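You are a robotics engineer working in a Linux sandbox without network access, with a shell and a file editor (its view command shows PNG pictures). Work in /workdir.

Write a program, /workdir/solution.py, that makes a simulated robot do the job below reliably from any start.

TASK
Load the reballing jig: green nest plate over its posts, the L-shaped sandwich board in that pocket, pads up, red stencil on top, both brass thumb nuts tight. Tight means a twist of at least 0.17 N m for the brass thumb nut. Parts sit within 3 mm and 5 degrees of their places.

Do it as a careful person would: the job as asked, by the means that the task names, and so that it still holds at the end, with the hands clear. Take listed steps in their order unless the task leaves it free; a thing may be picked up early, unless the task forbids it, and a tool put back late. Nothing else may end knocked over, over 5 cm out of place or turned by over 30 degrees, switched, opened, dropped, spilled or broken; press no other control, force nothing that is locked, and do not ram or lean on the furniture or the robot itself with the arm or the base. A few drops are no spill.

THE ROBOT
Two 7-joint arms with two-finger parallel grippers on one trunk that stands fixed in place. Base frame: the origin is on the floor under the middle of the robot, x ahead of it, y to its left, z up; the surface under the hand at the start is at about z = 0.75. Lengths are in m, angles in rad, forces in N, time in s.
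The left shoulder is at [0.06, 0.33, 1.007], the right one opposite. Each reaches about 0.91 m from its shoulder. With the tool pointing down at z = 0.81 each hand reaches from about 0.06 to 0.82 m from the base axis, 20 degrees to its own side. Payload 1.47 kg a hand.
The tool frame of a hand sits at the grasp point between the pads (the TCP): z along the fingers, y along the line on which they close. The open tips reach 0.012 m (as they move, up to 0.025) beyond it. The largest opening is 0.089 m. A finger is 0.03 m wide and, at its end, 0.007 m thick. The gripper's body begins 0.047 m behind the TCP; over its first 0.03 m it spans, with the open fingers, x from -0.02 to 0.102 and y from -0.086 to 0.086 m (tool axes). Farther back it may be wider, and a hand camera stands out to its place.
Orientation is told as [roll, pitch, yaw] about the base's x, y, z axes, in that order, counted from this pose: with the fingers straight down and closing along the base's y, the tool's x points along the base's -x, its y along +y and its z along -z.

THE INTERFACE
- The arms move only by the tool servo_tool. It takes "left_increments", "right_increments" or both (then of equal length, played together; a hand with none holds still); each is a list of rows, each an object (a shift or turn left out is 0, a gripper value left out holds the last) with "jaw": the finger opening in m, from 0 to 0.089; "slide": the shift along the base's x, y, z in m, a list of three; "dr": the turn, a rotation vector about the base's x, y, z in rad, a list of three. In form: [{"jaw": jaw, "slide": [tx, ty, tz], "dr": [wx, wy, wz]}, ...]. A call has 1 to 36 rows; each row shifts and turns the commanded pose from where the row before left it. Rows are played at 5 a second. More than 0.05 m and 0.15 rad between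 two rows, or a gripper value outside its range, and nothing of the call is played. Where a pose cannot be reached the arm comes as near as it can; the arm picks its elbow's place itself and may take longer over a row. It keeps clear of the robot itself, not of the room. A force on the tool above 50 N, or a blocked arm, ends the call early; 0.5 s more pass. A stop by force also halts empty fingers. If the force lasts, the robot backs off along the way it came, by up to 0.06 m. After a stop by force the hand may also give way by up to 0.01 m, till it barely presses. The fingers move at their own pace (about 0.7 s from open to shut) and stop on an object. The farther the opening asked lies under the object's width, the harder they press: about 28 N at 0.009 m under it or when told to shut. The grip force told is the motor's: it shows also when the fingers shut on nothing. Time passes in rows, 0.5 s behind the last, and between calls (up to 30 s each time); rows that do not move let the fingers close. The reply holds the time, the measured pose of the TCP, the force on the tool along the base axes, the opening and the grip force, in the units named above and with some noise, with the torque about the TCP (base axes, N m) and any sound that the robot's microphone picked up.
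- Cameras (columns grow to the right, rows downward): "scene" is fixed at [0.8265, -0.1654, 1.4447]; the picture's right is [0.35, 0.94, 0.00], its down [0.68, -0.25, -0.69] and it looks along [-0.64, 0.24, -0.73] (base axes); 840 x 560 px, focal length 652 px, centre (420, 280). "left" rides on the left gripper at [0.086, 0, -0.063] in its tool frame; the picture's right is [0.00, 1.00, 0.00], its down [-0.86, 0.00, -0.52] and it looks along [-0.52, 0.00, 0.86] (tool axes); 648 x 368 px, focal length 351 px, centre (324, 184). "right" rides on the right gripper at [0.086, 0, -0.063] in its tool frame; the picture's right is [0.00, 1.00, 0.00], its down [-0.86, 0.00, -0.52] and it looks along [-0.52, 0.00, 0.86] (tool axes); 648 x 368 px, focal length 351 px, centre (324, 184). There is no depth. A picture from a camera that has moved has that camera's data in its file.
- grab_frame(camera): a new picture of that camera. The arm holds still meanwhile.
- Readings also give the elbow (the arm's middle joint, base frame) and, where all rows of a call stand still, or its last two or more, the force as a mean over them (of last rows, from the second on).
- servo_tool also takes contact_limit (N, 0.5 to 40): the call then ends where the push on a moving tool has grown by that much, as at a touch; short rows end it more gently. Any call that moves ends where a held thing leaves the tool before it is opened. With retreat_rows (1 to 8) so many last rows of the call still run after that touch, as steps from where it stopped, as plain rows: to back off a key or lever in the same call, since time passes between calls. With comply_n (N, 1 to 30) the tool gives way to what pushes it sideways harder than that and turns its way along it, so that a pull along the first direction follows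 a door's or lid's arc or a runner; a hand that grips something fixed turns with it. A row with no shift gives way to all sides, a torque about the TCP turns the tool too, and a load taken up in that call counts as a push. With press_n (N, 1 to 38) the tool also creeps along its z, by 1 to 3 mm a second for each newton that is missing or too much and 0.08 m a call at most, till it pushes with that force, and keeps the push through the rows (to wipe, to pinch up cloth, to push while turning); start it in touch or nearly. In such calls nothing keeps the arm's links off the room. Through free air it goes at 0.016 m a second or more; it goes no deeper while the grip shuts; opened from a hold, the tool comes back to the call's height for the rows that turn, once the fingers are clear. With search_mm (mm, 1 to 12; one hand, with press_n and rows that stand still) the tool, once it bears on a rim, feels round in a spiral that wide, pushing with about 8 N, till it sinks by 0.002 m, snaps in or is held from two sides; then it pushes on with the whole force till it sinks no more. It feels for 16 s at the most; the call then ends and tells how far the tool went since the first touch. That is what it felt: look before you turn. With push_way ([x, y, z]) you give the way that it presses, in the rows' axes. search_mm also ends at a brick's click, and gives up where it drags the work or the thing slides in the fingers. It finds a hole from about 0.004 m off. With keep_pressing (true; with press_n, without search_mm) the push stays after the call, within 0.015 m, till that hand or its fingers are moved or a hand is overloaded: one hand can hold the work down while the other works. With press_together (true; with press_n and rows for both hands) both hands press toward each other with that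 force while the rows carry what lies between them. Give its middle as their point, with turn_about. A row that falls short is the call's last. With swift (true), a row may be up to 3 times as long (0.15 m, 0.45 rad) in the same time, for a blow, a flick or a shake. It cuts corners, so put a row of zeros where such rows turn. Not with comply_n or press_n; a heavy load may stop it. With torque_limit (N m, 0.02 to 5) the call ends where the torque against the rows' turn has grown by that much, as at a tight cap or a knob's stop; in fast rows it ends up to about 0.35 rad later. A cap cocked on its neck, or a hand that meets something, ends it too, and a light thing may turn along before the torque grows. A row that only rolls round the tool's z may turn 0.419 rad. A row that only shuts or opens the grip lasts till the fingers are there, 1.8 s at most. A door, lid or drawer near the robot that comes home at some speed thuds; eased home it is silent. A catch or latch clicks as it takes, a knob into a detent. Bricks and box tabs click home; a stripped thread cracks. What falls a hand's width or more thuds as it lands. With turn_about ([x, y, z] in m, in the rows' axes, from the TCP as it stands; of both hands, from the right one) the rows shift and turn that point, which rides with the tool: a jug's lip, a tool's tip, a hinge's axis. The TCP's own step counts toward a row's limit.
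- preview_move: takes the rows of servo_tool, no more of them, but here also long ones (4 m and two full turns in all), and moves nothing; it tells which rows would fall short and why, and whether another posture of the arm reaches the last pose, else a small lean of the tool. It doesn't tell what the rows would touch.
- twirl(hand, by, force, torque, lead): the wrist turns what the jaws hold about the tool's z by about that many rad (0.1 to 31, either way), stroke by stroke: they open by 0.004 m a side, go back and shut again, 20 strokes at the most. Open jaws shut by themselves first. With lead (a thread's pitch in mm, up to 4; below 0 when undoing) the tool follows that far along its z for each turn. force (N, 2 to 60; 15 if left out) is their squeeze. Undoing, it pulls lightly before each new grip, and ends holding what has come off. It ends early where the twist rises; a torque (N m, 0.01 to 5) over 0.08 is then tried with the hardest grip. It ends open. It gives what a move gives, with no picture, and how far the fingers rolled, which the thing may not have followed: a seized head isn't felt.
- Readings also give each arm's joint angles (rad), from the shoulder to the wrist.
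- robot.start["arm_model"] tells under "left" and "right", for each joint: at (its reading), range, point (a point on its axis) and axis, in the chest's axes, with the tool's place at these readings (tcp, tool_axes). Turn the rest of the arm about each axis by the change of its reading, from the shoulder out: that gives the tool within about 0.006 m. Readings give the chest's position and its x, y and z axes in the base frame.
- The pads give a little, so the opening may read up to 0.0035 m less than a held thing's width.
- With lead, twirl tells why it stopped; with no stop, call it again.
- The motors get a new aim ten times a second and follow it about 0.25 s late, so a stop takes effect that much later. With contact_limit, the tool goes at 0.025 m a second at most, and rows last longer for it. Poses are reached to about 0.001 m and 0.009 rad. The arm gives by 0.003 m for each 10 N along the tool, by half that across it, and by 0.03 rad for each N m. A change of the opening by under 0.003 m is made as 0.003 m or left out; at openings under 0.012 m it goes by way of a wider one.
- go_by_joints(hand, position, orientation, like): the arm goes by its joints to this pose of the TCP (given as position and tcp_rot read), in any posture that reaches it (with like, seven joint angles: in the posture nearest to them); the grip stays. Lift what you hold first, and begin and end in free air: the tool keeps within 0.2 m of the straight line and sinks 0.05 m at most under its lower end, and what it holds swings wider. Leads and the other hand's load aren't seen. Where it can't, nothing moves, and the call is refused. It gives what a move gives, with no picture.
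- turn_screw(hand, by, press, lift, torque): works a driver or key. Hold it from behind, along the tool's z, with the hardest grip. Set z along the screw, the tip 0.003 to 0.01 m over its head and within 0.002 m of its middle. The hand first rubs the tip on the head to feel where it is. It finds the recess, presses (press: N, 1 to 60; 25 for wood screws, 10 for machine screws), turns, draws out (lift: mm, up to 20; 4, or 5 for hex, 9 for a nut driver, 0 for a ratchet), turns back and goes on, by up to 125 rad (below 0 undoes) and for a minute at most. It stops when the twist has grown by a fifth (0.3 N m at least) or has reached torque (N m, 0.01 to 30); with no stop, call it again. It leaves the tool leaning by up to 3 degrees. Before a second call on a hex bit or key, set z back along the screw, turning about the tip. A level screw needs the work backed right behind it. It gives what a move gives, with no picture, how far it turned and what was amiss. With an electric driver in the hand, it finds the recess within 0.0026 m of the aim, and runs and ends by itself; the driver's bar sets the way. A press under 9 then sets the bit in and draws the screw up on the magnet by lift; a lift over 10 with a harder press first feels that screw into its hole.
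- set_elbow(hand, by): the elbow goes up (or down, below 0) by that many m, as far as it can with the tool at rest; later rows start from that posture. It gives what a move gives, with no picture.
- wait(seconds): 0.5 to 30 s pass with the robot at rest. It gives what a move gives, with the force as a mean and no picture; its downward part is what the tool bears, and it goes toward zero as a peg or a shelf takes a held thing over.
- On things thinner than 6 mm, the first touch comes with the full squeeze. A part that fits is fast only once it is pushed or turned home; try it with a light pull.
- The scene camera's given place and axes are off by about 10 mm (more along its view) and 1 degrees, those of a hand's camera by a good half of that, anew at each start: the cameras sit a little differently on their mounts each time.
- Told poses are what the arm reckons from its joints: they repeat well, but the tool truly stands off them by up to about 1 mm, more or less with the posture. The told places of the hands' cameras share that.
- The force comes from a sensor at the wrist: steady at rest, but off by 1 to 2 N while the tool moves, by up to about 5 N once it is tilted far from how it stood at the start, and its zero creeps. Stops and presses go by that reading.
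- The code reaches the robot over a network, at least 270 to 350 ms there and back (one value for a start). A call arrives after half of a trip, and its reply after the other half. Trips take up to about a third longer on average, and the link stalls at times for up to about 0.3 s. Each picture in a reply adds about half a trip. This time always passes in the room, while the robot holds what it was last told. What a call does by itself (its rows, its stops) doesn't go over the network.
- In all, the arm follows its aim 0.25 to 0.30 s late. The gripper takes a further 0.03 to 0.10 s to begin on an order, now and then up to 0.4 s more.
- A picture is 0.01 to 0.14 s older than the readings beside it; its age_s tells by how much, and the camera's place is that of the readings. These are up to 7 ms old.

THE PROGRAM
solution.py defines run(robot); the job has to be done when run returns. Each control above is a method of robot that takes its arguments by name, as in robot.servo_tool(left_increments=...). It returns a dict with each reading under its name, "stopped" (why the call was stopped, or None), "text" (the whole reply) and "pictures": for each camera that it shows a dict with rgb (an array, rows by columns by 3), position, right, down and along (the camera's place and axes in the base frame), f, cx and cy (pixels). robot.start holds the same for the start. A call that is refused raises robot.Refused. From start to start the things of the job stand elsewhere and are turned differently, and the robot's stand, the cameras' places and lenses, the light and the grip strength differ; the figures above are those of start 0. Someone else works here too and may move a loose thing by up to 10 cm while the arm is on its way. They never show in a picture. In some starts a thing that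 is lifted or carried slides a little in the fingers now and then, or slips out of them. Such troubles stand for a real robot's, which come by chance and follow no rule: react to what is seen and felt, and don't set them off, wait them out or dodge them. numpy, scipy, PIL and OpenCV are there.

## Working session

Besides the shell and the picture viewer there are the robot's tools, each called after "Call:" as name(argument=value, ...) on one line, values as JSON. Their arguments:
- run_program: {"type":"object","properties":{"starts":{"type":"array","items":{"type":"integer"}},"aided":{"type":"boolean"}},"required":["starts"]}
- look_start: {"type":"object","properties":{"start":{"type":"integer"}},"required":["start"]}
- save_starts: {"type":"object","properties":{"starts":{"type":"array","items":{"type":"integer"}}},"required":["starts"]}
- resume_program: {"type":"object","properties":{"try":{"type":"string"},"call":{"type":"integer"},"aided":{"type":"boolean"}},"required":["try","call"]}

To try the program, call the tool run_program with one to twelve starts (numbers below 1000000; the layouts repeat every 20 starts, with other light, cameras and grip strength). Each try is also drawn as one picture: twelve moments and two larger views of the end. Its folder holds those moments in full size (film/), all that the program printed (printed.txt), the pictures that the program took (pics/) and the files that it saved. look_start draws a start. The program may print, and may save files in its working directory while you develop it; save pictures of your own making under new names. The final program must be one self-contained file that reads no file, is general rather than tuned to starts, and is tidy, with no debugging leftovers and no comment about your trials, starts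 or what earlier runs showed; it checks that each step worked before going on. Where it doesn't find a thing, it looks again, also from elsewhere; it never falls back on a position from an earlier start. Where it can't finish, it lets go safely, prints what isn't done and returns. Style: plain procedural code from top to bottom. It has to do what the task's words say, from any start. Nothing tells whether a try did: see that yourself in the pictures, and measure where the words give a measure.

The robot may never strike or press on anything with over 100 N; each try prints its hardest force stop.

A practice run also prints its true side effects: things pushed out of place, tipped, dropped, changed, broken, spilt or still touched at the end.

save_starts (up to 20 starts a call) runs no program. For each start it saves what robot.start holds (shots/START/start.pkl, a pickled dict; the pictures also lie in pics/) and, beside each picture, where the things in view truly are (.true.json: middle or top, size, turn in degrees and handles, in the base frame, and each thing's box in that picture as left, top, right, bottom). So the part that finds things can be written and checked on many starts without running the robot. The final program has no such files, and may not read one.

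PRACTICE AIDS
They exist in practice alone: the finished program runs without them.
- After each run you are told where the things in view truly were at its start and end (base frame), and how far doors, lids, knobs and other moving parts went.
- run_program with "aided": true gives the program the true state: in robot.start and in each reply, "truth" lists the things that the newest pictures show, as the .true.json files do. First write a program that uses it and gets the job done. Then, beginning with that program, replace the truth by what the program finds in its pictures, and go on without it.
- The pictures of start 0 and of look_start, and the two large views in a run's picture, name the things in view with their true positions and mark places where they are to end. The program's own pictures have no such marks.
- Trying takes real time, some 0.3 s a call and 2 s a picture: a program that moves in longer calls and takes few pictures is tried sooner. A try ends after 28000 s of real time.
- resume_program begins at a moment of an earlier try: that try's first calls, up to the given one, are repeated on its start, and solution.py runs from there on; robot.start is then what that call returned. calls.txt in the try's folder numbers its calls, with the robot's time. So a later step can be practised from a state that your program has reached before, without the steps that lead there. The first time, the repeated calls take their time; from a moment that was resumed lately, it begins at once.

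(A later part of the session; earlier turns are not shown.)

```bash
cd /workdir; cat src/e_find.py
```

```text
# ---------------------------------------------------------------- finding things

def appearance(name):
    """The kind of outline by which a thing is seen from above, and where that lies in the thing's frame."""
    return (top_of_stack(), frame(SEAT[top_of_stack()])) if name == "jig" else (kind_of(name), np.eye(4))


def lies_flat(pose):
    return abs(pose[2, 3] - TABLE) < 1e-6 and tilt_of(pose) < 1e-3


def boxes_round(name, margin=0):
    """The boxes of all things but the named one, widened by a margin."""
    return [box for other, pose in state["things"].items() if other != name
            for box in boxes_of(other, pose, (margin, margin, 0))]


def twin_of(name):
    """The pose of the other nut, in a list; for other things an empty one."""
    return [pose for other, pose in state["things"].items() if other != name and kind_of(other) == kind_of(name)]


def sightings(view, name):
    """Where a view shows a thing like the named one flat on the bench, the likeliest first."""
    kind, offset = appearance(name)
    eye = camera_pose(view)[:3, 3]
    mounted = [box for pose in twin_of(name) if not lies_flat(pose) for box in boxes_of(name, pose, 0.008)]
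    kit = [pose for other, pose in state["things"].items() if other != name]
    found = []
    for pose, share in detect(view, kind, TABLE + offset[2, 3]):
        share -= 2 * max(0, min((gap(pose, other) for other in kit), default=0) - 0.2)
        if view["camera"] == "scene":
            share -= 0.2 * sum(other == kind and gap(pose, place) < 0.03 for other, place in state["doubted"])
        if share > 0.45 and not covered(eye, pose[None, :3, 3], mounted)[0]:
            found.append((share, pose @ np.linalg.inv(offset)))
    poses = [pose for _, pose in sorted(found, key=lambda item: -item[0])]
    for twin in filter(lies_flat, twin_of(name)):
        if len(poses) > 1:
            poses.pop(int(np.argmin([gap(pose, twin) for pose in poses])))
        else:
            poses = [pose for pose in poses if gap(pose, twin) > (0.03 if view["camera"] == "scene" else 0.012)]
    return poses


def record(name, pose):
    """Keep a new pose. The jig's outline doesn't tell its ends apart, so they stay as they were; its load goes with it."""
    before = state["things"].get(name)
    if name == "jig" and before is not None and abs(wrap(yaw_of(pose) - yaw_of(before))) > math.pi / 2:
        pose = pose @ level(0, 0, 0, math.pi)
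    if kind_of(name) == "nut":
        pose = level(*pose[:3, 3], math.atan2(pose[1, 2], pose[0, 2])) @ frame(turn=(0, tilt_of(pose), 0))
    state["things"][name] = pose
    if name == "jig":
        state["things"].update({other: seat_of(other) for other in state["loaded"]})


def take_stock(view, names):
    """Record the named things that a view shows. Gives the names that it doesn't."""
    missing = []
    for name in names:
        poses = sightings(view, name)
        if poses:
            record(name, poses[0])
        else:
            missing.append(name)
    return missing


def survey(names):
    """Find the named things from afar: by the scene camera, then by the hands' cameras from several places."""
    for hand in HANDS:
        park(hand)
    missing = take_stock(look("scene"), names)
    DEBUG("survey", names, missing, [_p(state["things"][name]) for name in names if name not in missing])
    middle = state["things"].get("jig", frame((0.5, 0, TABLE)))
    for x, y in ((0, 0), (-0.08, 0.15), (-0.08, -0.15), (0.08, 0.15), (0.08, -0.15), (-0.05, 0.3), (-0.05, -0.3)):
        for roll in (-1.6, 1.6):
            if not missing:
                return
            target = shifted(middle, (x, y, 0))
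            hand = nearer_hand(target)
            travel(hand, viewpoint(hand, target, 0.95, bearing(hand, target) + math.pi + roll), WIDE_OPEN)
            missing = take_stock(look(hand), missing)
    if missing:
        raise RuntimeError("I can't find the " + " or the ".join(missing))


def prepare(hand):
    """Calibrate a hand's camera before its first use."""
    for _ in range(5):
        if hand in state["calibrated"]:
            return
        if calibrate(hand):
            state["calibrated"].add(hand)
        else:
            survey([name for name in ("nest", "stencil") if name not in state["loaded"]] or ["jig"])
    raise RuntimeError(f"I can't calibrate the {hand} camera")


def correct_scene_camera(first_seen):
    """Shift the scene camera, and what only it has seen, by the error that the hands' cameras have found in it."""
    measured = [name for name in ("jig", "nest", "stencil") if state["things"][name] is not first_seen[name]]
    shift = min((state["things"][name][:3, 3] - first_seen[name][:3, 3] for name in measured), key=np.linalg.norm)
    if np.linalg.norm(shift) < 0.06:
        state["camera error"]["scene"] = frame(shift @ look("scene")["told"][:3, :3])
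        state["things"].update({name: shifted(pose, shift) for name, pose in first_seen.items() if state["things"][name] is pose})


def measure(view, name, covers=()):
    """Update a thing's place from a hand's view. Gives how far it has moved, or None if it isn't seen."""
    kind, offset = appearance(name)
    before = state["things"][name]
    covers = list(covers) + ([] if name == "jig" else boxes_round(name))
    if lies_flat(before):
        guesses = [before] + sorted(sightings(view, name), key=lambda pose: gap(pose, before))[:1]
        pose, share = best_fit(fit([view], kind, guess @ offset, LYING, (12, 6, 3, 2.5),
                                   covers + (stack_covers(guess) if name == "jig" else [])) for guess in guesses)
        pose = level(*pose[:2, 3], TABLE, yaw_of(pose))
    else:
        pose, share = fit_pads(view, [before]) if name == "board" else fit([view], kind, before, SHIFTED, covers=covers)
        pose = along_ray(view, pose, before[2, 3])
    DEBUG("measure", kind, view, pose @ offset, share, between(before, pose), covers)
    if share < (0.6 if lies_flat(before) else 0.4):
        return None
    record(name, pose)
    corner = np.array(SIZE[kind]) / 2 * (kind != "nut")
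    return max(gap(pose, before), math.dist(apply(pose, corner), apply(before, corner)))


def search_again(name):
    """Look for a thing from afar, since it isn't where it was expected."""
    state["doubted"].append((appearance(name)[0], state["things"][name]))
    survey([name])


def locate(hand, name, yaw):
    """Look at a thing that lies flat, and look for it anew till it is where it is expected."""
    prepare(hand)
    for attempt in range(8):
        height, turn = ((CRUISE_HEIGHT, 0), (0.86, 0.6))[attempt % 2]
        travel(hand, viewpoint(hand, state["things"][name], height, yaw + turn), WIDE_OPEN)
        moved = measure(look(hand), name)
        if moved is not None and moved < 0.04:
            return
        if moved is None and attempt % 2:
            if name != "jig":
                examine(name)
                return
            search_again(name)
    raise RuntimeError(f"I can't make out the {name}")


def settle(name):
    """Take the small errors out of the pose of a thing that rests on the bench."""
    pose = state["things"][name]
    lowest = corners_of(name, pose)[:, 2].min() - TABLE
    if abs(pose[2, 3] - TABLE) < 0.002 and tilt_of(pose) * SIZE[kind_of(name)][0] < 0.004:
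        record(name, level(*pose[:2, 3], TABLE, yaw_of(pose)))
    elif lowest < 0.002:
        record(name, shifted(pose, [0, 0, -lowest]))


def examine(name):
    """Look from three sides at a thing that may lie at any slope and height, and look for it anew if it isn't there."""
    kind = kind_of(name)
    for attempt in range(8):
        expected = state["things"][name]
        hand = nearer_hand(expected)
        prepare(hand)
        views = []
        for roll in np.array([1.3, 0, -1.3]) + (0, 0.6, -0.6)[attempt % 3]:
            yaw = bearing(hand, expected) + math.pi + roll
            travel(hand, viewpoint(hand, expected, (0.87, 0.92)[attempt % 2], yaw), WIDE_OPEN)
            views.append(look(hand))
        found = detect_askew(views, kind, boxes_round(name))
        poses = [pose for pose, share in found
                 if share > 0.6 - 0.02 * attempt and all(gap(pose, twin) > 0.012 for twin in twin_of(name))]
        DEBUG_ALL("examined", kind, views[1], found, expected)
        if poses:
            record(name, min(poses, key=lambda pose: gap(pose, expected)))
            settle(name)
            if gap(state["things"][name], expected) < 0.04:
                return
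        elif attempt % 2:
            search_again(name)
    raise RuntimeError(f"I can't make out the {name}")


def inspect_jig():
    """Measure the jig. While it is bare, also tell its thick post from its thin one."""
    hand, vote = nearer_hand(state["things"]["jig"]), 0.0
    for turn in (0.3, 0.9, -0.5, -1.2):
        locate(hand, "jig", bearing(hand, state["things"]["jig"]) + math.pi + turn)
        if top_of_stack() != "jig":
            return
        travel(hand, viewpoint(hand, state["things"]["jig"], CARRY_HEIGHT, yaw_of(hand_pose(hand))))
        view = look(hand)
        if measure(view, "jig") is not None:
            vote += thick_post_ahead(view, state["things"]["jig"])
        if abs(vote) > 0.7:
            break
    DEBUG("vote", vote)
    if vote < 0:
        state["things"]["jig"] = state["things"]["jig"] @ level(0, 0, 0, math.pi)
```

```bash
cd /workdir; cat src/f_handle.py
```

```text
# ---------------------------------------------------------------- choosing a grip

# Where each kind of thing can be gripped: x and y in its frame, the turn of the closing line, and its width there.
# The first is the grip for seating it.
GRIP_PLACES = {
    "jig": [(0, 0, 0, 0.074)],
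    "nest": [(x, 0, 0, 0.055) for x in (0, 0.02, -0.02, 0.04, -0.04)],
    "stencil": [(x, 0, 0, 0.0556) for x in (0, 0.02, -0.02, 0.04, -0.04)],
    "board": [(x, 0, 0, 0.030) for x in (0.009, 0.015, 0.021, 0.027, 0.003, -0.003)]
    + [(x, 0.006, 0, 0.018) for x in (-0.019, -0.024, -0.029)]
    + [(0, y, math.pi / 2, 0.046) for y in (0.006, 0, 0.012, -0.006, 0.018)],
    "nut": [(x * math.cos(turn), x * math.sin(turn), turn, 0.024)
            for x in (0, 0.005, -0.005, 0.009, -0.009) for turn in np.arange(12) * math.pi / 12]}
# How far under the middle of a thing the finger tips reach, and how far over the bench they stay.
TIP_DROP = {"jig": 0.005, "nest": 0.0045, "stencil": 0.003, "board": 0.0015, "nut": 0.00525}
TIP_FLOOR = 0.0008
# How much wider than a thing the fingers open, and how far they then keep from others: at ease, and in a tight spot.
PLAYS = ((0.012, 0.004), (0.006, 0.001))
# Turns of the hand about its closing line.
LEANS = (0, 0.12, -0.12, 0.24, -0.24, 0.36, -0.36)
# How far the hand tilts at the most: any way, and with the camera going up.
MOST_TILT, MOST_LEAN = 0.5, 1.05
# Points on the side of the gripper that comes down as the camera goes up.
GRIPPER_BACK = [(0.04, y, z) for y in np.linspace(-0.06, 0.06, 5) for z in np.arange(0.075, 0.23, 0.025)]
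SQUEEZE = 0.010


def way_up(pose):
    """The steepest way along the pads of a hand in this pose."""
    up = UP - pose[:3, 1] * pose[2, 1]
    return up / (np.linalg.norm(up) + 1e-9)


def hand_points(width, opening):
    """Points on the underside of the space that the fingers sweep as they shut, and of the camera and the gripper."""
    rows = [(y, 0) for y in np.linspace(width / 2, opening / 2 + 0.007, 6)] + [(opening / 2 + 0.012, 0.018)]
    fingers = [(x, side * y, z - tip_depth(width)) for x in np.linspace(-0.015, 0.015, 11) for y, z in rows for side in (1, -1)]
    camera = [(-0.102, y, 0.04) for y in (-0.025, 0.025)]
    return np.array(fingers + camera + GRIPPER_BACK)


def bite(name, pose, width):
    """On how many of their points, 2 mm apart, the pads of a hand in this pose bear on a thing; the lesser of the two."""
    counts = []
    for side in (1, -1):
        pad = [(x, side * (width / 2 - 0.002), z - tip_depth(width))
               for x in np.linspace(-0.013, 0.013, 14) for z in (0.0033, 0.005, 0.007)]
        points = apply(between(state["things"][name], pose), pad)
        inside = np.any([((points > low) & (points < high)).all(axis=1) for _, low, high in boxes_of(name, pose)], axis=0)
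        if kind_of(name) == "nut":
            inside &= np.hypot(points[:, 0], points[:, 1]) < 0.0105
        counts.append(inside.sum())
    return min(counts)


def grip_pose(name, grip):
    """The hand's pose for a grip, as deep as the things round about allow; None if that is too shallow or too steep."""
    kind = kind_of(name)
    x, y, turn, width = grip["place"]
    pose = state["things"][name] @ level(x, y, MIDDLE[kind], turn + grip["side"])
    if abs(pose[2, 1]) > math.sin(MOST_TILT):
        return None
    up = way_up(pose)
    pose[:3, 0], pose[:3, 2] = np.cross(pose[:3, 1], up), up
    pose = pose @ frame((0, 0, -TIP_DROP[kind]), (0, grip["lean"], 0)) @ frame((0, 0, tip_depth(width)))
    points = apply(pose, hand_points(width, width + grip["play"])) - 0.0004 * up
    room = room_under(points, up, boxes_round(name, grip["margin"]), TABLE + TIP_FLOOR - 0.0004)
    pose = shifted(pose, max(0, -room) * up)
    return pose if bite(name, pose, width) >= 3 else None


def hand_for(hand, name, place, held):
    """The hand's pose that puts a held thing at a place. A nut is turned as it suits the wrist."""
    if kind_of(name) == "nut":
        place = place @ level(0, 0, 0, bearing(hand, place) + math.pi - yaw_of(place @ np.linalg.inv(held)))
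    return place @ np.linalg.inv(held)


def laying_pose(hand, name, place, held):
    """The hand's pose that lays a held thing on the bench, as level as the hand can tilt for that."""
    yaw, roll, lean = Rotation.from_matrix(hand_for(hand, name, place, held)[:3, :3]).as_euler("ZXY")
    lean = np.clip(lean, -MOST_TILT, MOST_LEAN if kind_of(name) == "nut" else MOST_TILT)
    if kind_of(name) == "nut" and lean > 0.2:
        # A hand that leans in line with its forearm makes the wrist flip over.
        yaw -= 1.3 * SIDE[hand]
    pose = frame(turn=Rotation.from_euler("ZXY", (yaw, np.clip(roll, -MOST_TILT, MOST_TILT), lean)).as_rotvec())
    pose = shifted(pose, place[:3, 3] - (pose @ held)[:3, 3])
    return shifted(pose, [0, 0, TABLE - corners_of(name, pose @ held)[:, 2].min()])


def choose_grip(name, seating):
    """The hand and grip that best suit seating a thing, or laying it flat; the camera keeps over the known bench."""
    kind, thing = kind_of(name), state["things"][name]
    if seating and not lies_flat(thing):
        return None, None
    places = GRIP_PLACES[kind][:12 if kind == "nut" else 1] if seating else GRIP_PLACES[kind]
    middle = np.mean([pose[:2, 3] for pose in state["things"].values()], axis=0) - [0.05, 0]
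    options = []
    for place, side, lean, (play, margin) in product(places, (0, math.pi), LEANS[:1] if seating else LEANS, PLAYS):
        grip = {"place": place, "side": side, "lean": lean, "play": play, "margin": margin}
        start = grip_pose(name, grip)
        if start is None:
            continue
        held = between(start, thing)
        outreach = math.dist(apply(start, CAMERA_ON_HAND)[:2], middle) - math.dist(start[:2, 3], middle)
        failures = sum(gap(start, pose) < 0.01 and abs(wrap(yaw_of(start) - yaw_of(pose))) < 0.3 for pose in state["failed grips"])
        cost = (12 * outreach + 3 * failures + 3 * (play < PLAYS[0][0]) + 12 / bite(name, start, place[3])
                + 40 * math.hypot(*place[:2]) + {"board": 30, "nut": 3}.get(kind, 10) * tilt_of(held))
        for hand in HANDS:
            end = hand_for(hand, name, seat_of(name), held) if seating else laying_pose(hand, name, at_height(frame(thing[:3, 3]), TABLE), held)
            strains = [strain(hand, at_height(pose, CARRY_HEIGHT)) for pose in ((start, end) if seating else (start,))]
            if max(strains) <= 1:
                options.append((cost + sum(value ** 3 for value in strains) + 20 * tilt_of(end @ held), hand, grip))
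    return min(options, key=lambda option: option[0], default=(0, None, None))[1:]


# ---------------------------------------------------------------- picking up and setting down

def holds():
    """Whether the fingers are still shut on what they took."""
    hand, width = state["holding"]["hand"], state["holding"]["width"]
    return abs(reading(hand, "grip_width") - width + 0.001) < 0.004 and reading(hand, "grasp_force") > 8


def reach_down(hand, goal, width, opening):
    """Lower the open fingers round a thing. Near the bench they feel for its top, which tells how long they truly are."""
    up = way_up(goal)
    sag = (tip_depth(width) - tip_depth(opening)) * goal[2, 2]
    spare = apply(goal, hand_points(width, opening))[:, 2].min() - TABLE
    height = goal[2, 3] + state["tip error"][hand]
    if spare < 0.0042 and up[2] > 0.995:
        short = lower(hand, height - spare - sag - 0.005, 3.0, 0.0015) - (height - spare - sag)
        DEBUG("touch", short, spare)
        if abs(short) < 0.002 and tilt_of(goal) < 0.01:
            state["tip error"][hand] += short
        rise(hand, sag + (spare if abs(short) < 0.002 else max(spare - short, 0.0005)))
        return
    lower(hand, height, 3.0, 0.0015, up)
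    if state["reply"]["stopped"]:
        rise(hand, sag + 0.0003, up=up)
        return
    for _ in range(3):
        if abs(height - hand_pose(hand)[2, 3]) > 0.0003:
            rise(hand, height - hand_pose(hand)[2, 3], up=up)


def grasp(hand, name, grip):
    """Shut the fingers on a loose thing. Tells whether they hold it."""
    width = grip["place"][3]
    opening = width + grip["play"]
    clear = 0.022 if name != "jig" and lies_flat(state["things"][name]) else 0.05
    goal = grip_pose(name, grip)
    if not travel(hand, shifted(goal, clear * way_up(goal)), opening):
        state["failed grips"].append(goal)
        return False
    view = look(hand)
    moved = measure(view, name)
    if moved is None or grip_pose(name, grip) is None:
        state["failed grips"].append(goal)
        return False
    if moved > 0.01:
        return False
    goal = grip_pose(name, grip)
    if name == "board" and state["pads"] is None:
        state["pads"] = pad_pattern(view, state["things"][name])
    align(hand, shifted(goal, (clear - 0.008) * way_up(goal)))
    reach_down(hand, goal, width, opening)
    x, _, z = between(goal, hand_pose(hand))[:3, 3]
    held = between(goal @ frame((x, 0, z)), state["things"][name])
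    DEBUG("reached", grip, x, z - state["tip error"][hand], _p(held))
    if bite(name, goal @ frame((x, 0, z - state["tip error"][hand] - 0.0002)), width) >= 2:
        set_opening(hand, width - SQUEEZE)
        state["holding"] = {"hand": hand, "name": name, "width": width, "held": held}
        if holds():
            return True
        state["holding"] = None
        if reading(hand, "grasp_force") > 8:
            set_opening(hand, min(reading(hand, "grip_width") + 0.005, opening))
    print(f"The fingers didn't get hold of the {name}.")
    state["failed grips"].append(goal)
    rise(hand, clear, 0.005, way_up(goal))
    return False


def lost():
    """Note that what was held has left the fingers: it is looked for under them first."""
    hand, name = state["holding"]["hand"], state["holding"]["name"]
    print(f"The {name} has slipped out of the fingers.")
    state["holding"] = None
    record(name, level(*hand_pose(hand)[:2, 3], TABLE, yaw_of(hand_pose(hand))))
    rise(hand, max(0.01, CRUISE_HEIGHT - hand_pose(hand)[2, 3]), 0.01)


def release():
    hand = state["holding"]["hand"]
    set_opening(hand, state["holding"]["width"] + 0.008)
    state["holding"] = None
    rise(hand, max(0.02, CARRY_HEIGHT - 0.01 - hand_pose(hand)[2, 3]))


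def take(name, seating):
    """Look at a loose thing, grip it for seating it or for laying it flat, and lift it. Tells whether it is held."""
    hand, grip = choose_grip(name, seating)
    if hand is not None and lies_flat(state["things"][name]):
        locate(hand, name, yaw_of(grip_pose(name, grip)))
        hand, grip = choose_grip(name, seating)
    DEBUG("grip", hand, grip)
    if hand is None or not grasp(hand, name, grip):
        return False
    if name != "jig":
        lowest = corners_of(name, state["things"][name])[:, 2].min()
        rise(hand, max(0.02, safe_height() - 0.027 - lowest), 0.015)
    if not holds():
        lost()
    return state["holding"] is not None


def distance_to(name, pose, points):
    """The level distance from points to a thing in this pose; below 0 inside it."""
    local = abs(apply(np.linalg.inv(level(*pose[:3, 3], yaw_of(pose))), points)[..., :2])
    if kind_of(name) == "nut":
        return np.linalg.norm(local, axis=-1) - SIZE["nut"][0] / 2
    outside = local - np.array(SIZE[kind_of(name)][:2]) / 2
    return np.linalg.norm(np.maximum(outside, 0), axis=-1) + np.minimum(outside.max(axis=-1), 0)


def others_on_bench(name):
    """The jig and the things that aren't on it, but for the named one, as (name, pose)."""
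    return [(other, pose) for other, pose in state["things"].items()
            if other != name and (other == "jig" or other not in state["loaded"])]


def footprint(name, yaw):
    """Points round the origin that a thing turned like this takes up, with the open fingers beside it."""
    length, width, _ = SIZE[kind_of(name)]
    areas = [(np.eye(4), length / 2 + 0.006, width / 2 + 0.006)]
    areas += [(level(x, y, 0, turn), 0.02, across / 2 + 0.017) for x, y, turn, across in GRIP_PLACES[kind_of(name)]]
    return np.vstack([apply(level(0, 0, 0, yaw) @ pose, list(product(np.linspace(-a, a, 15), np.linspace(-b, b, 15), [0])))
                      for pose, a, b in areas])


def known_bench():
    """The cells of the bench's grid that are known to bear nothing but the kit."""
    known = state["bare"].copy()
    for other, place in others_on_bench(None):
        known |= (distance_to(other, place, BENCH_GRID) < 0.012) & lies_flat(place)
    return cv2.morphologyEx(np.uint8(known), cv2.MORPH_CLOSE, np.ones((2, 2), np.uint8))


def free_places(name, pose, others):
    """Poses on the bare bench, turned like this pose and nearest to it first, that keep clear of the others."""
    free = known_bench()
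    for other, place in others:
        free[distance_to(other, place, BENCH_GRID) < 0.003] = 0
    brush = np.zeros((51, 51), np.uint8)
    cells = np.int32(np.round(footprint(name, yaw_of(pose))[:, 1::-1] / GRID_STEP)) + 25
    cv2.fillConvexPoly(brush, cv2.convexHull(cells), 1)
    points = BENCH_GRID[cv2.erode(free, brush, borderValue=0) > 0]
    return (level(*point, yaw_of(pose)) for point in points[np.argsort(np.linalg.norm(points - pose[:3, 3], axis=1))])


def hands_in_reach(pose):
    """How many of the hands can work over this place."""
    return sum(strain(hand, level(*pose[:2, 3], CARRY_HEIGHT, bearing(hand, pose) + math.pi)) < 0.97 for hand in HANDS)


def laying_goal(others):
    """The hand's pose that lays what it holds on the robot's side of the jig, in reach of both hands; or None.

    It is the nearest one in which a leaning gripper comes down over the known bench alone, or least beyond it.
    """
    hand, name, width, held = (state["holding"][key] for key in ("hand", "name", "width", "held"))
    points, boxes, known = hand_points(width, width + 0.008), boxes_round(name, 0.01), known_bench()
    options = []
    for place in free_places(name, hand_pose(hand) @ held, others):
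        if place[0, 3] > state["things"]["jig"][0, 3] - 0.03 or hands_in_reach(shifted(place, [0.02, 0, 0])) < 2:
            continue
        goal = laying_pose(hand, name, place, held)
        if strain(hand, goal) < 0.9 and room_under(apply(goal, points), UP, boxes, 0) > 0:
            back = apply(goal, GRIPPER_BACK)
            cells = (back[back[:, 2] < TABLE + 0.09] - BENCH_GRID[0, 0])[:, 1::-1] / GRID_STEP
            options.append((np.sum(sample(known, cells) == 0), goal))
            if options[-1][0] == 0:
                break
    return min(options, key=lambda option: option[0], default=(0, None))[1]


def set_down(keep_clear=()):
    """Lay what is held on the bench at a free place, or failing that back where it came from."""
    hand, name, held = (state["holding"][key] for key in ("hand", "name", "held"))
    taken = others_on_bench(name) + list(keep_clear)
    for _ in range(5):
        goal = laying_goal(taken)
        if goal is None:
            goal = state["things"][name] @ np.linalg.inv(held)
        DEBUG("lay", _p(goal), _p(goal @ held))
        if travel(hand, shifted(goal, [0, 0, 0.02])):
            lower(hand, goal[2, 3] - 0.012, 4.0)
        if not holds():
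            lost()
            return
        if hand_pose(hand)[2, 3] < goal[2, 3] + 0.003 + 0.015 * tilt_of(goal):
            break
        taken.append((name, goal @ held))
    record(name, level(*(hand_pose(hand) @ held)[:2, 3], TABLE, yaw_of(hand_pose(hand) @ held)))
    release()


def drag_clear(name):
    """Press the shut fingers lightly on a thing that can't be gripped where it lies, and draw it toward free bench."""
    thing = state["things"][name]
    middle = frame(apply(thing, [0, 0, MIDDLE[kind_of(name)]]))
    place = next(free_places(name, level(*middle[:3, 3], yaw_of(thing)), others_on_bench(name)), None)
    hand = nearer_hand(thing)
    way = (frame(SHOULDER[hand]) if place is None or gap(place, middle) < 0.005 else place)[:2, 3] - middle[:2, 3]
    height = corners_of(name, thing)[:, 2].max() + tip_depth(0) + 0.008
    poses = [level(*middle[:2, 3], height, math.atan2(way[1], way[0]) + turn) for turn in (-math.pi / 2, math.pi / 2)]
    if travel(hand, min(poses, key=lambda pose: strain(hand, pose)), 0):
        lower(hand, middle[2, 3] + tip_depth(0) - 0.004, 2.0)
        if state["reply"]["stopped"]:
            play(hand, [{"slide": [*(0.002 * way / np.linalg.norm(way)), 0]}] * 10, press_n=3)
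    rise(hand, 0.03)


def move_aside(name, keep_clear=()):
    """Lay a loose thing at a free place, as flat as it can be turned in one go; or drag it where grips fail."""
    near = [pose for pose in state["failed grips"] if gap(pose, state["things"][name]) < 0.04]
    if len(near) > 3 or choose_grip(name, False)[0] is None:
        state["failed grips"] = []
        drag_clear(name)
    elif take(name, False):
        set_down(keep_clear)


def jig_in_reach(jig):
    return hands_in_reach(jig) == 2 and all(hands_in_reach(jig @ frame(seat)) for seat in SEAT.values())


def bring_jig_near():
    """Slide the jig toward the robot, no farther than needed for the hands to work over it."""
    for _ in range(8):
        jig = state["things"]["jig"]
        if jig_in_reach(jig):
            return
        place = next((pose for pose in free_places("jig", jig, []) if jig_in_reach(shifted(pose, [0.003, 0, 0]))), None)
        if place is None:
            break
        way = [shifted(jig, part * (place[:3, 3] - jig[:3, 3])) for part in (0.5, 1)]
        swept = np.vstack([footprint("jig", yaw_of(jig)) + pose[:3, 3] for pose in way])
        blockers = [other for other, pose in others_on_bench("jig") if distance_to(other, pose, swept).min() < 0]
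        DEBUG("jig to", _p(place), blockers)
        if blockers:
            move_aside(blockers[0], [("jig", pose) for pose in way])
        elif take("jig", False):
            hand, held = state["holding"]["hand"], state["holding"]["held"]
            move(hand, place @ np.linalg.inv(held), step=0.004, contact_limit=20)
            record("jig", hand_pose(hand) @ held)
            release()
            inspect_jig()
    raise RuntimeError("I can't bring the jig within reach")
```

```bash
cd /workdir; cat src/g_load.py; cat dev.py dbg.py slip.py h1.py; cat d.sh s.sh m.py
```

```text
# ---------------------------------------------------------------- loading the jig

ATTEMPTS = 24
TORQUE = 0.23
PITCH = 1.0
NUT_OPENING = 0.036
# A nut slips over its post till its underside is at this height; then the thread takes it.
THREAD_START = 0.0428


def pose_in_hand(view):
    """Measure how the held thing sits in the fingers; None if it can't be made out."""
    hand, name, held = (state["holding"][key] for key in ("hand", "name", "held"))
    kind, guess = kind_of(name), hand_pose(hand) @ held
    pitch = 1e-6 if kind == "nut" else 0.1
    pose, _ = fit([view], kind, guess, np.array([0.005, 1e-6, 0.002, 1e-6, pitch, 1e-6]), (20, 10, 5))
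    pose, share = fit([view], kind, pose, np.array([0.005, 0.001, 0.002, 1e-6, pitch, 0.01]), (3, 2.5))
    if name == "board":
        pose, share = fit_pads(view, [guess, pose])
    DEBUG("in hand", name, view, pose, share, between(hand_pose(hand), pose))
    return between(hand_pose(hand), pose) if share > (0.75 if kind == "nut" else 0.6) else None


def seating_pose():
    """The hand's pose that puts the held thing in its seat."""
    hand, name, held = (state["holding"][key] for key in ("hand", "name", "held"))
    return hand_for(hand, name, seat_of(name), held)


def bring_over(height):
    """Carry what is held over its seat, with its underside at this height on the jig. Tells whether it is there."""
    hand, name = state["holding"]["hand"], state["holding"]["name"]
    aside = -0.03 if kind_of(name) == "nut" else 0
    travel(hand, at_height(seating_pose() @ frame((aside, 0, 0)), CARRY_HEIGHT))
    for attempt in range(7):
        if not holds():
            return False
        view = look(hand)
        held = pose_in_hand(view)
        if held is None:
            print(f"The {name} doesn't sit well in the fingers.")
            return False
        state["holding"]["held"] = held
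        moved = measure(view, "jig", boxes_of(name, hand_pose(hand) @ held, 0.002))
        if attempt == 0 and (moved is None or moved > 0.02):
            print("The jig isn't seen where it was.")
            return False
        goal = shifted(seating_pose(), [0, 0, height - SEAT[name][2]])
        if tilt_of(goal) > 0.25 or strain(hand, goal) > 1.05:
            return False
        if attempt > 0 and gap(goal, hand_pose(hand)) < 0.0006 and np.linalg.norm(turn_of(between(goal, hand_pose(hand)))) < 0.015:
            break
        if attempt == 0 and move(hand, at_height(goal, CARRY_HEIGHT))["stopped"]:
            return False
        if attempt == 0 and move(hand, goal, step=0.005, contact_limit=6)["stopped"]:
            return False
        align(hand, goal)
    return holds()


def nut_height(hand, name, expected):
    """How high a nut's underside stands on its post, in the jig's frame; the post's top if it isn't seen there."""
    view = look(hand)
    measure(view, "jig", boxes_of(name, seat_of(name) @ frame((0, 0, 0.005)), (0.002, 0.002, 0.009)))
    guess = at_height(seat_of(name), TABLE + expected)
    pose, share = fit([view], "nut", guess, np.array([0.0001, 0.0005, 0.01, 1e-6, 1e-6, 1e-6]), (16, 8, 3, 2.5))
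    DEBUG("nut height", name, view, pose, share, between(guess, pose))
    return pose[2, 3] - TABLE if share > 0.5 else POST_TOP


def insert():
    """Lower what is held into its seat, or a nut onto the start of its thread. Tells whether it went in."""
    hand, name = state["holding"]["hand"], state["holding"]["name"]
    nut = kind_of(name) == "nut"
    end, force, step, allowed = (THREAD_START, 4.0, 0.001, 0.0015) if nut else (SEAT[name][2], 10.0, 0.0015, 0.0025)
    for attempt in range(3):
        if not bring_over(0.029 if name == "board" else POST_TOP + 0.003):
            return False
        home = seating_pose()[2, 3] - SEAT[name][2] + end
        short = lower(hand, home - 0.004, force, step) - home
        DEBUG("lowered", name, short)
        if short > allowed and name != "board" and holds():
            play(hand, [{"slide": [0, 0, 0]}] * 2, press_n=8, search_mm=2 + attempt)
            rise(hand, 0.002)
            short = lower(hand, hand_pose(hand)[2, 3] - 0.005 if nut else home - 0.004, force, step) - home
            DEBUG("searched", short)
        if not holds():
            return False
        if nut:
            short = nut_height(hand, name, end) - end
        if short < allowed:
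            return short > -0.003
        print(f"The {name} stopped {1000 * short:.0f} mm short.")
    return False


def is_seated(hand, name):
    """Look whether the board or a plate lies flat in its seat."""
    travel(hand, viewpoint(hand, seat_of(name), CARRY_HEIGHT, yaw_of(hand_pose(hand))))
    view = look(hand)
    if name == "board":
        measure(view, "jig")
    seat = seat_of(name)
    pose, share = fit_pads(view, [seat]) if name == "board" else fit([view], name, seat, LOOSE, (6, 3, 2.5), stack_covers(state["things"]["jig"]))
    off = between(seat, pose)
    DEBUG("seated", name, view, pose, share, off, stack_covers(state["things"]["jig"]))
    flat = abs(off[2, 3]) < (0.0012 if name == "board" else 0.002) and tilt_of(off) < 0.03
    return share > 0.6 and flat and gap(seat, pose) < 0.005 and abs(yaw_of(off)) < 0.06


def centre_on_post(hand, name):
    """Put the open fingers round a nut on its post, with the wrist in the middle of its range."""
    held = frame((0, 0, -0.006 - tip_depth(SIZE["nut"][0])))
    goal = hand_for(hand, name, seat_of(name), held)
    if gap(goal, hand_pose(hand)) > 0.004:
        travel(hand, shifted(goal, [0, 0, 0.005]), NUT_OPENING)
    move(hand, level(*hand_pose(hand)[:3, 3], yaw_of(goal)), NUT_OPENING)
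    measure(look(hand), "jig", boxes_of(name, seat_of(name) @ frame((0, 0, 0.003)), (0.002, 0.002, 0.007)))
    align(hand, hand_for(hand, name, seat_of(name), held))


def screw_down(hand, name):
    """Turn a nut that stands on its post till it is tight on the stencil. Tells whether it is; if not, it is undone."""
    turned = 0
    for _ in range(5):
        centre_on_post(hand, name)
        reply = note(state["robot"].twirl(hand=hand, by=13, force=20, torque=TORQUE, lead=PITCH))
        DEBUG("twirl", reply["fingers rolled"], reply["strokes"], reply["stopped"])
        turned += abs(reply["fingers rolled"])
        if "nothing" in (reply["stopped"] or ""):
            return False
        if "torque asked for" in (reply["stopped"] or ""):
            centre_on_post(hand, name)
            rise(hand, 0.015)
            if nut_height(hand, name, SEAT[name][2]) < SEAT[name][2] + 0.0018:
                return True
            break
    while turned > -math.pi:
        centre_on_post(hand, name)
        note(state["robot"].twirl(hand=hand, by=-13, force=30, lead=-PITCH))
        turned -= 13
        if reading(hand, "grasp_force") > 8:
            set_opening(hand, NUT_OPENING)
            break
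    return False


def at_seat(name):
    """Whether a thing was last seen in its seat, or a nut on its post."""
    off = between(seat_of(name), state["things"][name])
    if kind_of(name) == "nut":
        return math.hypot(*off[:2, 3]) < 0.004 and off[2, 3] < 0.009 and tilt_of(off) < 0.2
    return np.linalg.norm(off[:3, 3]) < 0.004 and np.linalg.norm(turn_of(off)) < 0.05


def put_in(name):
    """Take a thing that lies flat on the bench to its seat and let go of it. Gives the hand that did so, or None."""
    if not take(name, True):
        return None
    hand = state["holding"]["hand"]
    if not insert():
        if holds():
            set_down()
        else:
            lost()
        return None
    record(name, seat_of(name))
    if kind_of(name) == "nut":
        set_opening(hand, NUT_OPENING)
        state["holding"] = None
    else:
        release()
    return hand


def mount(name):
    """Put a part in its place on the jig, with new tries where it slips, jams or is moved."""
    doubts = 0
    for attempt in range(ATTEMPTS):
        hand = None
        if at_seat(name) and doubts < 2:
            hand = nearer_hand(seat_of(name))
        elif choose_grip(name, True)[0] is None:
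            move_aside(name)
        else:
            doubts = 0
            hand = put_in(name)
        if hand is not None:
            if screw_down(hand, name) if kind_of(name) == "nut" else is_seated(hand, name):
                state["loaded"].append(name)
                record(name, seat_of(name))
                print(f"The {name} is in its place.")
                return
            print(f"The {name} doesn't sit right.")
            doubts += 1
        examine(name)
        if lies_flat(state["things"][name]):
            inspect_jig()
            bring_jig_near()
    raise RuntimeError(f"I can't get the {name} into its place")


def pair_nuts():
    """Give each post the nut that lies nearer to it."""
    things = state["things"]
    kept, swapped = (gap(things[a], seat_of("nut 1")) ** 2 + gap(things[b], seat_of("nut 2")) ** 2
                     for a, b in (("nut 1", "nut 2"), ("nut 2", "nut 1")))
    if swapped < kept:
        things["nut 1"], things["nut 2"] = things["nut 2"], things["nut 1"]


def run(robot):
    state.update({"robot": robot, "reply": robot.start, "things": {}, "loaded": ["jig"], "holding": None, "pads": None,
                  "doubted": [], "failed grips": [], "parked": set(), "calibrated": set(),
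                  "bare": np.zeros(BENCH_GRID.shape[:2], bool),
                  "tip error": {hand: 0.001 for hand in HANDS},
                  "offset": {hand: np.zeros(3) for hand in HANDS},
                  "camera error": {camera: np.eye(4) for camera in HANDS + ("scene",)}})
    try:
        survey(["nest", "stencil", "jig", "board", "nut 1", "nut 2"])
        first_seen = dict(state["things"])
        for hand in HANDS:
            prepare(hand)
        inspect_jig()
        correct_scene_camera(first_seen)
        bring_jig_near()
        for name in ("nest", "board", "stencil"):
            mount(name)
        pair_nuts()
        for name in ("nut 1", "nut 2"):
            mount(name)
    except (RuntimeError, robot.Refused) as trouble:
        print("Stopped:", trouble)
        if state["holding"]:
            set_down()
    for hand in HANDS:
        park(hand)
    undone = [name for name in SEAT if name not in state["loaded"]]
    print("Not done: " + ", ".join(undone) if undone else "The jig is loaded and both nuts are tight.")


import pickle as _pk
np.set_printoptions(precision=4, suppress=True, linewidth=200)
_n = [0]
_truth = [[]]
def _p(pose):
    return "%s %s" % (np.round(pose[:3, 3] * 1000, 1), np.round(np.degrees(turn_of(pose)), 2))
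_log = open("debug.txt", "w", buffering=1)
_print = print
def print(*a, show=True):
    _print(*a, file=_log)
    if show:
        _print(*a)
def DEBUG(tag, *a):
    print = lambda *x: globals()["print"](*x, show=False)
    t = "[%.0f]" % state["reply"]["time"]
    if len(a) > 3 and isinstance(a[1], dict):
        name, view, pose, share = a[:4]
        _n[0] += 1
        print(t, "#%d" % _n[0], tag, name, view["camera"], _p(pose), "share %.2f" % share, "| " + _p(a[4]) if len(a) > 4 else "")
        key = {"nest": "nest", "board": "sandwich", "stencil": "stencil", "nut": "thumb nut", "jig": "reballing"}[kind_of(name)]
        near = [x for x in _truth[0] if key in x["name"]]
        if near:
            x = min(near, key=lambda x: math.dist(x["centre"], pose[:3, 3]))
            if x.get("tilt", 0) > 2 or math.dist(x["centre"][:2], pose[:2, 3]) > 0.005:
                print("      TRUE", x["centre"], "yaw", x["yaw"], "tilt", x.get("tilt"), x.get("foot_top_z"))
        covers = a[5] if len(a) > 5 else ()
        cv2.imwrite("o%03d.jpg" % _n[0], overlay(view, kind_of(name), pose, covers))
    else:
        print(t, tag, *[np.round(x, 4) if isinstance(x, float) else x for x in a])
def DEBUG_ALL(tag, kind, view, found, expected):
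    for pose, share in found:
        DEBUG(tag, kind, view, pose, share, between(expected, pose))
        print("      tilt %.0f" % math.degrees(tilt_of(pose)), "middle", np.round(apply(pose, [0, 0, SIZE[kind][2] / 2]) * 1000, 1), show=False)
    if not found:
        print("examined: nothing", show=False)
_look, _views = look, []
def look(camera):
    v = _look(camera)
    _views.append({k: (np.float16(x) if k == "rgb" else x) for k, x in v.items() if k != "layers"} | {"error": state["camera error"][camera].copy(), "time": state["reply"]["time"], "hand": hand_pose(camera) if camera in HANDS else None})
    return v
_calls = [0]
_note = note
def note(reply):
    _note(reply)
    bits = []
    for h in HANDS:
        f = np.array(reply[h + "_contact_force"])
        if h not in state["parked"]:
            bits.append("%s %s rot %s F %s w %.4f g %.0f q %s" % (h[0], np.round(np.array(reply[h + "_position"]) * 1000, 1), np.round(reply[h + "_tcp_rot"], 2), f, reply[h + "_grip_width"], reply[h + "_grasp_force"], np.round(reply[h + "_joint angles"], 1).tolist()))
    import inspect as _i
    who = ">".join(f.function for f in _i.stack(0)[1:6][::-1] if f.function not in ("play", "run", "<module>"))
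    sound = [l for l in reply["text"].split("\n") if "sound" in l.lower() or "heard" in l.lower()]
    print("   . %.1f" % reply["time"], who, *bits, reply["stopped"] or "", *sound, show=False)
    return reply
_run = run
def run(robot):
    grab = robot.grab_frame
    def grab_frame(**k):
        reply = grab(**k)
        truth = reply.get("truth") or []
        _truth[0] = truth.get("things", []) if isinstance(truth, dict) else truth
        return reply
    robot.grab_frame = grab_frame
    try:
        _run(robot)
    finally:
        for h in HANDS:
            print("camera", h, _p(state["camera error"][h]), state["offset"][h], show=False)
        _pk.dump(_views, open("views.pkl", "wb"))
def overlay(v,kind,p,covers=(),z=2,reach=3,base=None):
    im=cv2.resize(np.clip(v['rgb'] if base is None else base,0,255).astype(np.uint8)[:,:,::-1].copy(),None,fx=z,fy=z,interpolation=cv2.INTER_CUBIC)
    e=find_edges(v,kind,p,reach,covers)
    u=project(v,apply(between(camera_pose(v),p),e['points']))
    for a,m,s,f in zip(u,e['pixels'],e['seen'],e['found']):
        if f: cv2.circle(im,tuple(np.int32(((m+.5)*z-.5)*16)),20,(255,255,0),-1,cv2.LINE_AA,4)
        cv2.circle(im,tuple(np.int32(np.clip((a+.5)*z-.5,-1e4,1e4)*16)),14,(255,0,255) if s else (0,0,0),-1,cv2.LINE_AA,4)
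    return im


import random as _r
_play, _drops = play, {}
DROPS = {"nest": 1, "board": 2, "stencil": 1, "nut 1": 2, "nut 2": 2}
def play(hand, rows, **options):
    h = state["holding"]
    way = sum(np.linalg.norm(row.get("slide", [0, 0, 0])) for row in rows)
    if h and h["hand"] == hand and _drops.get(h["name"], 0) < DROPS.get(h["name"], 0) and way > 0.005 and holds() and len(rows) < 33:
        if _r.random() < (0.25 if way < 0.08 else 0.6):
            _drops[h["name"]] = _drops.get(h["name"], 0) + 1
            k = _r.randrange(len(rows) - 1)
            reply = _play(hand, rows[:k] + [dict(rows[k], jaw=h["width"] + 0.003)] + rows[k + 1:k + 2] + [{"slide": [0, 0, 0]}], **options)
            _play(hand, [{"jaw": h["width"] - SQUEEZE}]); reply = _play(hand, [{"slide": [0, 0, 0]}])
            reply["stopped"] = "test drop"
            print("TEST DROP", h["name"], "at", _p(hand_pose(hand)), show=False)
            return reply
    return _play(hand, rows, **options)


import random as _r
def mount(name):
    if name != "nest":
        raise RuntimeError("test over")
    name = "nut 1"
    for k in range(4):
        for attempt in range(7):
            if lies_flat(state["things"][name]) and take(name, False):
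                break
            if not lies_flat(state["things"][name]):
                move_aside(name)
            examine(name)
            print("now", round(math.degrees(tilt_of(state["things"][name]))))
        else:
            raise RuntimeError("no recovery")
        hand = state["holding"]["hand"]
        goal = laying_goal(others_on_bench(name))
        goal = at_height(level(*goal[:3, 3], bearing(hand, goal) + math.pi), 0.84 + 0.02 * _r.random()) @ frame(turn=(0, 0.8 + 0.3 * _r.random(), 0))
        travel(hand, goal)
        set_opening(hand, 0.03)
        lost()
        examine(name)
        print("fell", round(math.degrees(tilt_of(state["things"][name]))))
#!/bin/bash
# what followed each drop
for d in runs/$(printf %03d $1)_start${2:-*}; do echo "== $d"; grep -v -E '^   \. ' $d/debug.txt | grep -A${3:-4} -E "slipped" | grep -v -E "^--|slipped|measure jig|vote" | cut -c1-150; done
#!/bin/bash
# summary of a run's logs
for d in runs/$(printf %03d $1)_*; do echo "== $d"; grep -v -E '^\[[0-9]+\] (#|survey|touch|gripped|held|twirl)|^camera|^   \.' $d/debug.txt | cut -c1-${2:-110} | tr '\n' '|' | sed 's/|/ | /g' | fold -w 4000; echo; done
import sys,cv2,numpy as np,glob
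d=glob.glob('runs/%03d_start%s'%(int(sys.argv[1]),sys.argv[2]))[0]
ims=[cv2.imread('%s/o%03d.jpg'%(d,int(n))) for n in sys.argv[3:]]
ims=[cv2.resize(i,(972,552),interpolation=cv2.INTER_AREA) for i in ims]
if len(ims)%2 and len(ims)>1: ims.append(ims[0]*0)
cv2.imwrite('v/a.png',np.vstack([np.hstack(ims[i:i+2]) for i in range(0,len(ims),2)]))
```

```bash
cd /workdir; cat h2.py; for r in 029 030 031; do for d in runs/${r}_*; do echo == $d; cat $d/printed.txt | tail -40 | cut -c1-330; done; done; grep -h "twirl" runs/019*/debug.txt runs/013*/debug.txt | grep -v '^   \.' | cut -c1-200 | head -70
```

```text
def run(robot):
    state.update({"robot": robot, "reply": robot.start, "things": {"jig": level(.516,.12,.75,1.555)}, "holding": None, "parked": {"left"}, "offset": {h: np.zeros(3) for h in HANDS}})
    h = "right"
    def say(tag):
        r = state["reply"]
        t = robot.grab_frame(camera=h).get("truth") or []
        t = t.get("things", []) if isinstance(t, dict) else t
        print(tag, "yaw %.1f" % math.degrees(reading(h, "tcp_rot")[2]), reading(h, "moment")[2], (r["stopped"] or "")[:60], r.get("fingers rolled"), [l for l in r["text"].split("\n") if "heard" in l],
              [x["yaw"] for x in t if "nut" in x["name"] and x["centre"][1] < 0.07 or "stencil" in x["name"]])
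    say("open")
    set_opening(h, 0.0); say("shut")
    for k in range(3):
        play(h, [{"dr": [0, 0, 0.015]}] * 2 + [{"slide": [0, 0, 0]}] * 2); say("ccw")
    set_opening(h, 0.036)
    note(robot.twirl(hand=h, by=-0.6, force=30, lead=-1.0)); say("undo")
    set_opening(h, 0.0); say("shut")
    for k in range(22):
        play(h, [{"dr": [0, 0, -0.02]}] * 2 + [{"slide": [0, 0, 0]}] * 2); say("cw")
== runs/029_start30
open yaw -2.403 [-0.02, 0.08, -0.01] [0.5, 0.0, -1.4] 0.0 []
shut yaw -2.403 [0.11, 0.14, -0.06] [0.0, -0.1, -1.4] 27.6 []
cw yaw -2.428 [0.12, 0.12, 0.15] [0.7, -0.4, -1.2] 28.1 []
cw yaw -2.456 [0.08, 0.13, 0.15] [1.0, -0.4, -1.5] 27.4 []
cw yaw -2.485 [0.07, 0.14, 0.13] [0.7, -0.2, -1.2] 28.1 []
cw yaw -2.517 [-0.07, 0.11, 0.13] [0.7, 0.2, -1.1] 27.7 []
cw yaw -2.548 [0.11, 0.18, 0.02] [0.3, -0.3, -1.2] 28.1 []
cw yaw -2.582 [0.06, 0.2, -0.02] [0.6, -0.3, -0.9] 27.8 []
cw yaw -2.607 [0.08, 0.17, 0.06] [0.9, -0.2, -1.2] 28.2 []
cw yaw -2.641 [-0.02, 0.07, 0.06] [0.7, 0.0, -1.4] 27.7 []
cw yaw -2.667 [0.14, 0.17, -0.03] [0.6, -0.7, -1.3] 27.7 []
cw yaw -2.700 [-0.01, 0.08, 0.06] [0.6, 0.2, -1.5] 27.5 []
cw yaw -2.730 [-0.02, 0.08, 0.13] [0.6, 0.2, -1.3] 27.7 []
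cw yaw -2.756 [0.07, 0.06, 0.12] [0.5, -0.1, -1.0] 27.5 []
cw yaw -2.784 [-0.01, 0.1, 0.06] [0.2, -0.1, -1.1] 28.1 []
cw yaw -2.819 [-0.16, 0.16, 0.11] [1.0, 0.2, -1.0] 28.1 []
== runs/030_start30
open yaw -137.7 [-0.02, 0.08, -0.01] 0.0  None [] [('red stenc', -90.0), ('brass thu', 59.0)]
shut yaw -137.6 [0.06, 0.12, -0.01] 27.6  None [] [('red stenc', -90.0), ('brass thu', 59.0)]
cw yaw -139.1 [0.11, 0.16, 0.13] 27.8  None [] [('red stenc', -90.0), ('brass thu', 59.0)]
cw yaw -140.7 [0.09, 0.12, 0.12] 27.7  None [] [('red stenc', -90.0), ('brass thu', 59.0)]
cw yaw -142.4 [0.04, 0.07, 0.18] 27.8  None [] [('red stenc', -90.0), ('brass thu', 58.0)]
cw yaw -144.2 [-0.04, 0.06, 0.15] 27.8  None [] [('red stenc', -90.0), ('brass thu', 58.0)]
cw limit yaw -155.8 [0.0, 0.08, 0.11] 28.1  None [] [('red stenc', -90.0), ('brass thu', 58.0)]
cw limit yaw -167.1 [0.0, 0.08, 0.16] 28.2  None [] [('red stenc', -90.0), ('brass thu', 58.0)]
back yaw -144.7 [-0.03, 0.05, -0.02] 0.1  None [] [('red stenc', -90.0), ('brass thu', 58.0)]
twirl 0.17 yaw -157.5 [0.0, 0.09, -0.01] 0.1 the twist at the wrist rose to the torque asked for 0.017 [] [('red stenc', -90.0), ('brass thu', 58.0)]
twirl 0.23 yaw 180.0 [-0.04, 0.11, -0.02] 0.1 the twist at the wrist rose to the torque asked for 0.279 [] [('red stenc', -90.0), ('brass thu', 58.0)]
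twirl 0.30 yaw 65.2 [-0.03, 0.13, -0.02] 0.0  2.007 [] [('red stenc', -90.0), ('brass thu', 57.0)]
twirl 0.40 yaw 72.0 [0.02, 0.16, -0.02] 0.1  2.007 [] [('red stenc', -90.0), ('brass thu', 57.0)]
twirl 0.55 yaw 79.0 [0.01, 0.14, -0.02] 0.0  2.007 [] [('red stenc', -90.0), ('brass thu', 57.0)]
== runs/031_start30
open yaw -137.7 -0.01  None [] [-90.0, 59.0]
shut yaw -137.6 -0.01  None [] [-90.0, 59.0]
ccw yaw -136.1 -0.1  None [] [-90.0, 59.0]
ccw yaw -134.3 -0.06  None [] [-90.0, 59.0]
ccw yaw -132.6 -0.12  None [] [-90.0, 59.0]
undo yaw -98.6 -0.02  -0.593 [] [-90.0, 88.0]
shut yaw -98.6 -0.01  None [] [-90.0, 88.0]
cw yaw -100.9 0.0  None [] [-90.0, 86.0]
cw yaw -103.2 0.0  None [] [-90.0, 84.0]
cw yaw -105.3 0.0  None [] [-90.0, 81.0]
cw yaw -108.0 0.02  None [] [-90.0, 79.0]
cw yaw -110.0 0.01  None [] [-90.0, 77.0]
cw yaw -112.5 0.02  None [] [-90.0, 75.0]
cw yaw -114.5 0.04  None [] [-90.0, 73.0]
cw yaw -116.9 0.03  None [] [-90.0, 71.0]
cw yaw -119.2 0.07  None [] [-90.0, 69.0]
cw yaw -121.2 0.11  None [] [-90.0, 67.0]
cw yaw -123.6 0.13  None [] [-90.0, 66.0]
cw yaw -125.8 0.08  None [] [-90.0, 64.0]
cw yaw -128.0 0.15  None [] [-90.0, 63.0]
cw yaw -130.7 0.15  None [] [-90.0, 62.0]
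cw yaw -132.8 0.21  None [] [-90.0, 61.0]
cw yaw -135.0 0.2  None [] [-90.0, 60.0]
cw yaw -137.6 0.09  None [] [-90.0, 59.0]
cw yaw -139.6 0.13  None [] [-90.0, 59.0]
cw yaw -142.0 0.16  None [] [-90.0, 59.0]
cw yaw -144.3 0.07  None [] [-90.0, 59.0]
cw yaw -146.6 0.06  None [] [-90.0, 59.0]
cw yaw -149.3 0.04  None [] [-90.0, 59.0]
[473] twirl 13.003 6 None
[526] twirl 13.003 6 None
[576] twirl 11.868 6 the twist at the wrist rose to the torque asked for
[686] twirl 13.003 6 None
[742] twirl 13.003 6 None
[795] twirl 11.886 6 the twist at the wrist rose to the torque asked for
[369] twirl 13.003 6 None
[427] twirl 13.003 6 None
[483] twirl 13.003 7 None
[519] twirl 3.526 4 the twist at the wrist rose to the torque asked for
[636] twirl 13.003 6 None
[694] twirl 13.003 6 None
[750] twirl 13.003 7 None
[770] twirl 0.349 2 the twist at the wrist rose to the torque asked for
[503] twirl 13.003 6 None
[558] twirl 13.003 6 None
[611] twirl 11.729 6 the twist at the wrist rose to the torque asked for
[760] twirl 13.003 6 None
[818] twirl 13.003 6 None
[881] twirl 11.676 7 the twist at the wrist rose to the torque asked forgrep: runs/013*/debug.txt: No such file or directory
```

```bash
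cd /workdir; for d in runs/*; do if [ -f $d/debug.txt ]; then g=$(grep -o ' g [0-9]*' $d/debug.txt | awk '$2>15{s+=$2;n++} END{if(n) printf "%.1f", s/n}'); t=$(grep -E '^\[[0-9]+\] twirl' $d/debug.txt | awk '{printf "%s%s ", $3, ($5=="None"?"":"*")}'); echo "$d g=$g $t"; fi; done; ls runs | wc -l
```

```text
runs/014_start21 g=25.0 [463.4* [462.9* [463.* [465.* [465.1* [466.4* 
runs/019_start28 g=25.8 13.003 13.003 11.868* 13.003 13.003 11.886* 
runs/019_start30 g=25.1 13.003 13.003 13.003 3.526* 13.003 13.003 13.003 0.349* 
runs/019_start39 g=24.7 13.003 13.003 11.729* 13.003 13.003 11.676* 
runs/020_start1001 g=24.7 13.003 13.003 11.851* 13.003 13.003 11.798* 
runs/020_start1002 g=25.5 13.003 13.003 11.868* 13.003 13.003 11.17* 
runs/020_start1003 g=22.5 13.003 13.003 13.003 3.543* 13.003 13.003 13.003 13.003 13.003 13.003 13.003 13.003 13.003 13.003 13.003 13.003 13.003 13.003 13.003 13.003 13.003 13.003 13.003 13.003 13.003 13.003 13.003 13.003 13.003 13.003 13.003 13.003 13.003 13.003 13.003 13.003 13.003 13.003 13.003 13.003 13.003 13.003 13.003 13.003 13.003 13.003 13.003 13.003 13.003 13.003 13.003 13.003 13.003 13.003 13.003 13.003 13.003 13.003 13.003 13.003 13.003 13.003 13.003 13.003 13.003 13.003 13.003 13.003 13.003 13.003 13.003 13.003 13.003 13.003 13.003 13.003 13.003 13.003 13.003 13.003 13.003 13.003 13.003 13.003 
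runs/020_start1004 g=21.3 
runs/021_start1000 g=24.2 
runs/021_start1007 g=21.7 
runs/021_start1008 g=21.9 
runs/021_start1011 g=25.5 
runs/022_start1000 g= 
runs/023_start1000 g= 
runs/024_start1000 g= 
runs/025_start1000 g=24.8 
runs/025_start1006 g=20.9 
runs/025_start1007 g=22.5 
runs/025_start1008 g=24.5 
runs/025_start1010 g=22.2 
runs/025_start1011 g=24.9 
runs/026_start1011 g=25.2 13.003 13.003 11.833* 13.003 13.003 12.078* 
runs/027_start1012 g=21.0 
runs/027_start1013 g=22.9 
runs/027_start1014 g=22.6 
runs/028_start1011 g=22.5 
runs/029_start30 g=27.9 
runs/030_start30 g=28.0 
runs/031_start30 g=28.0 
51
```

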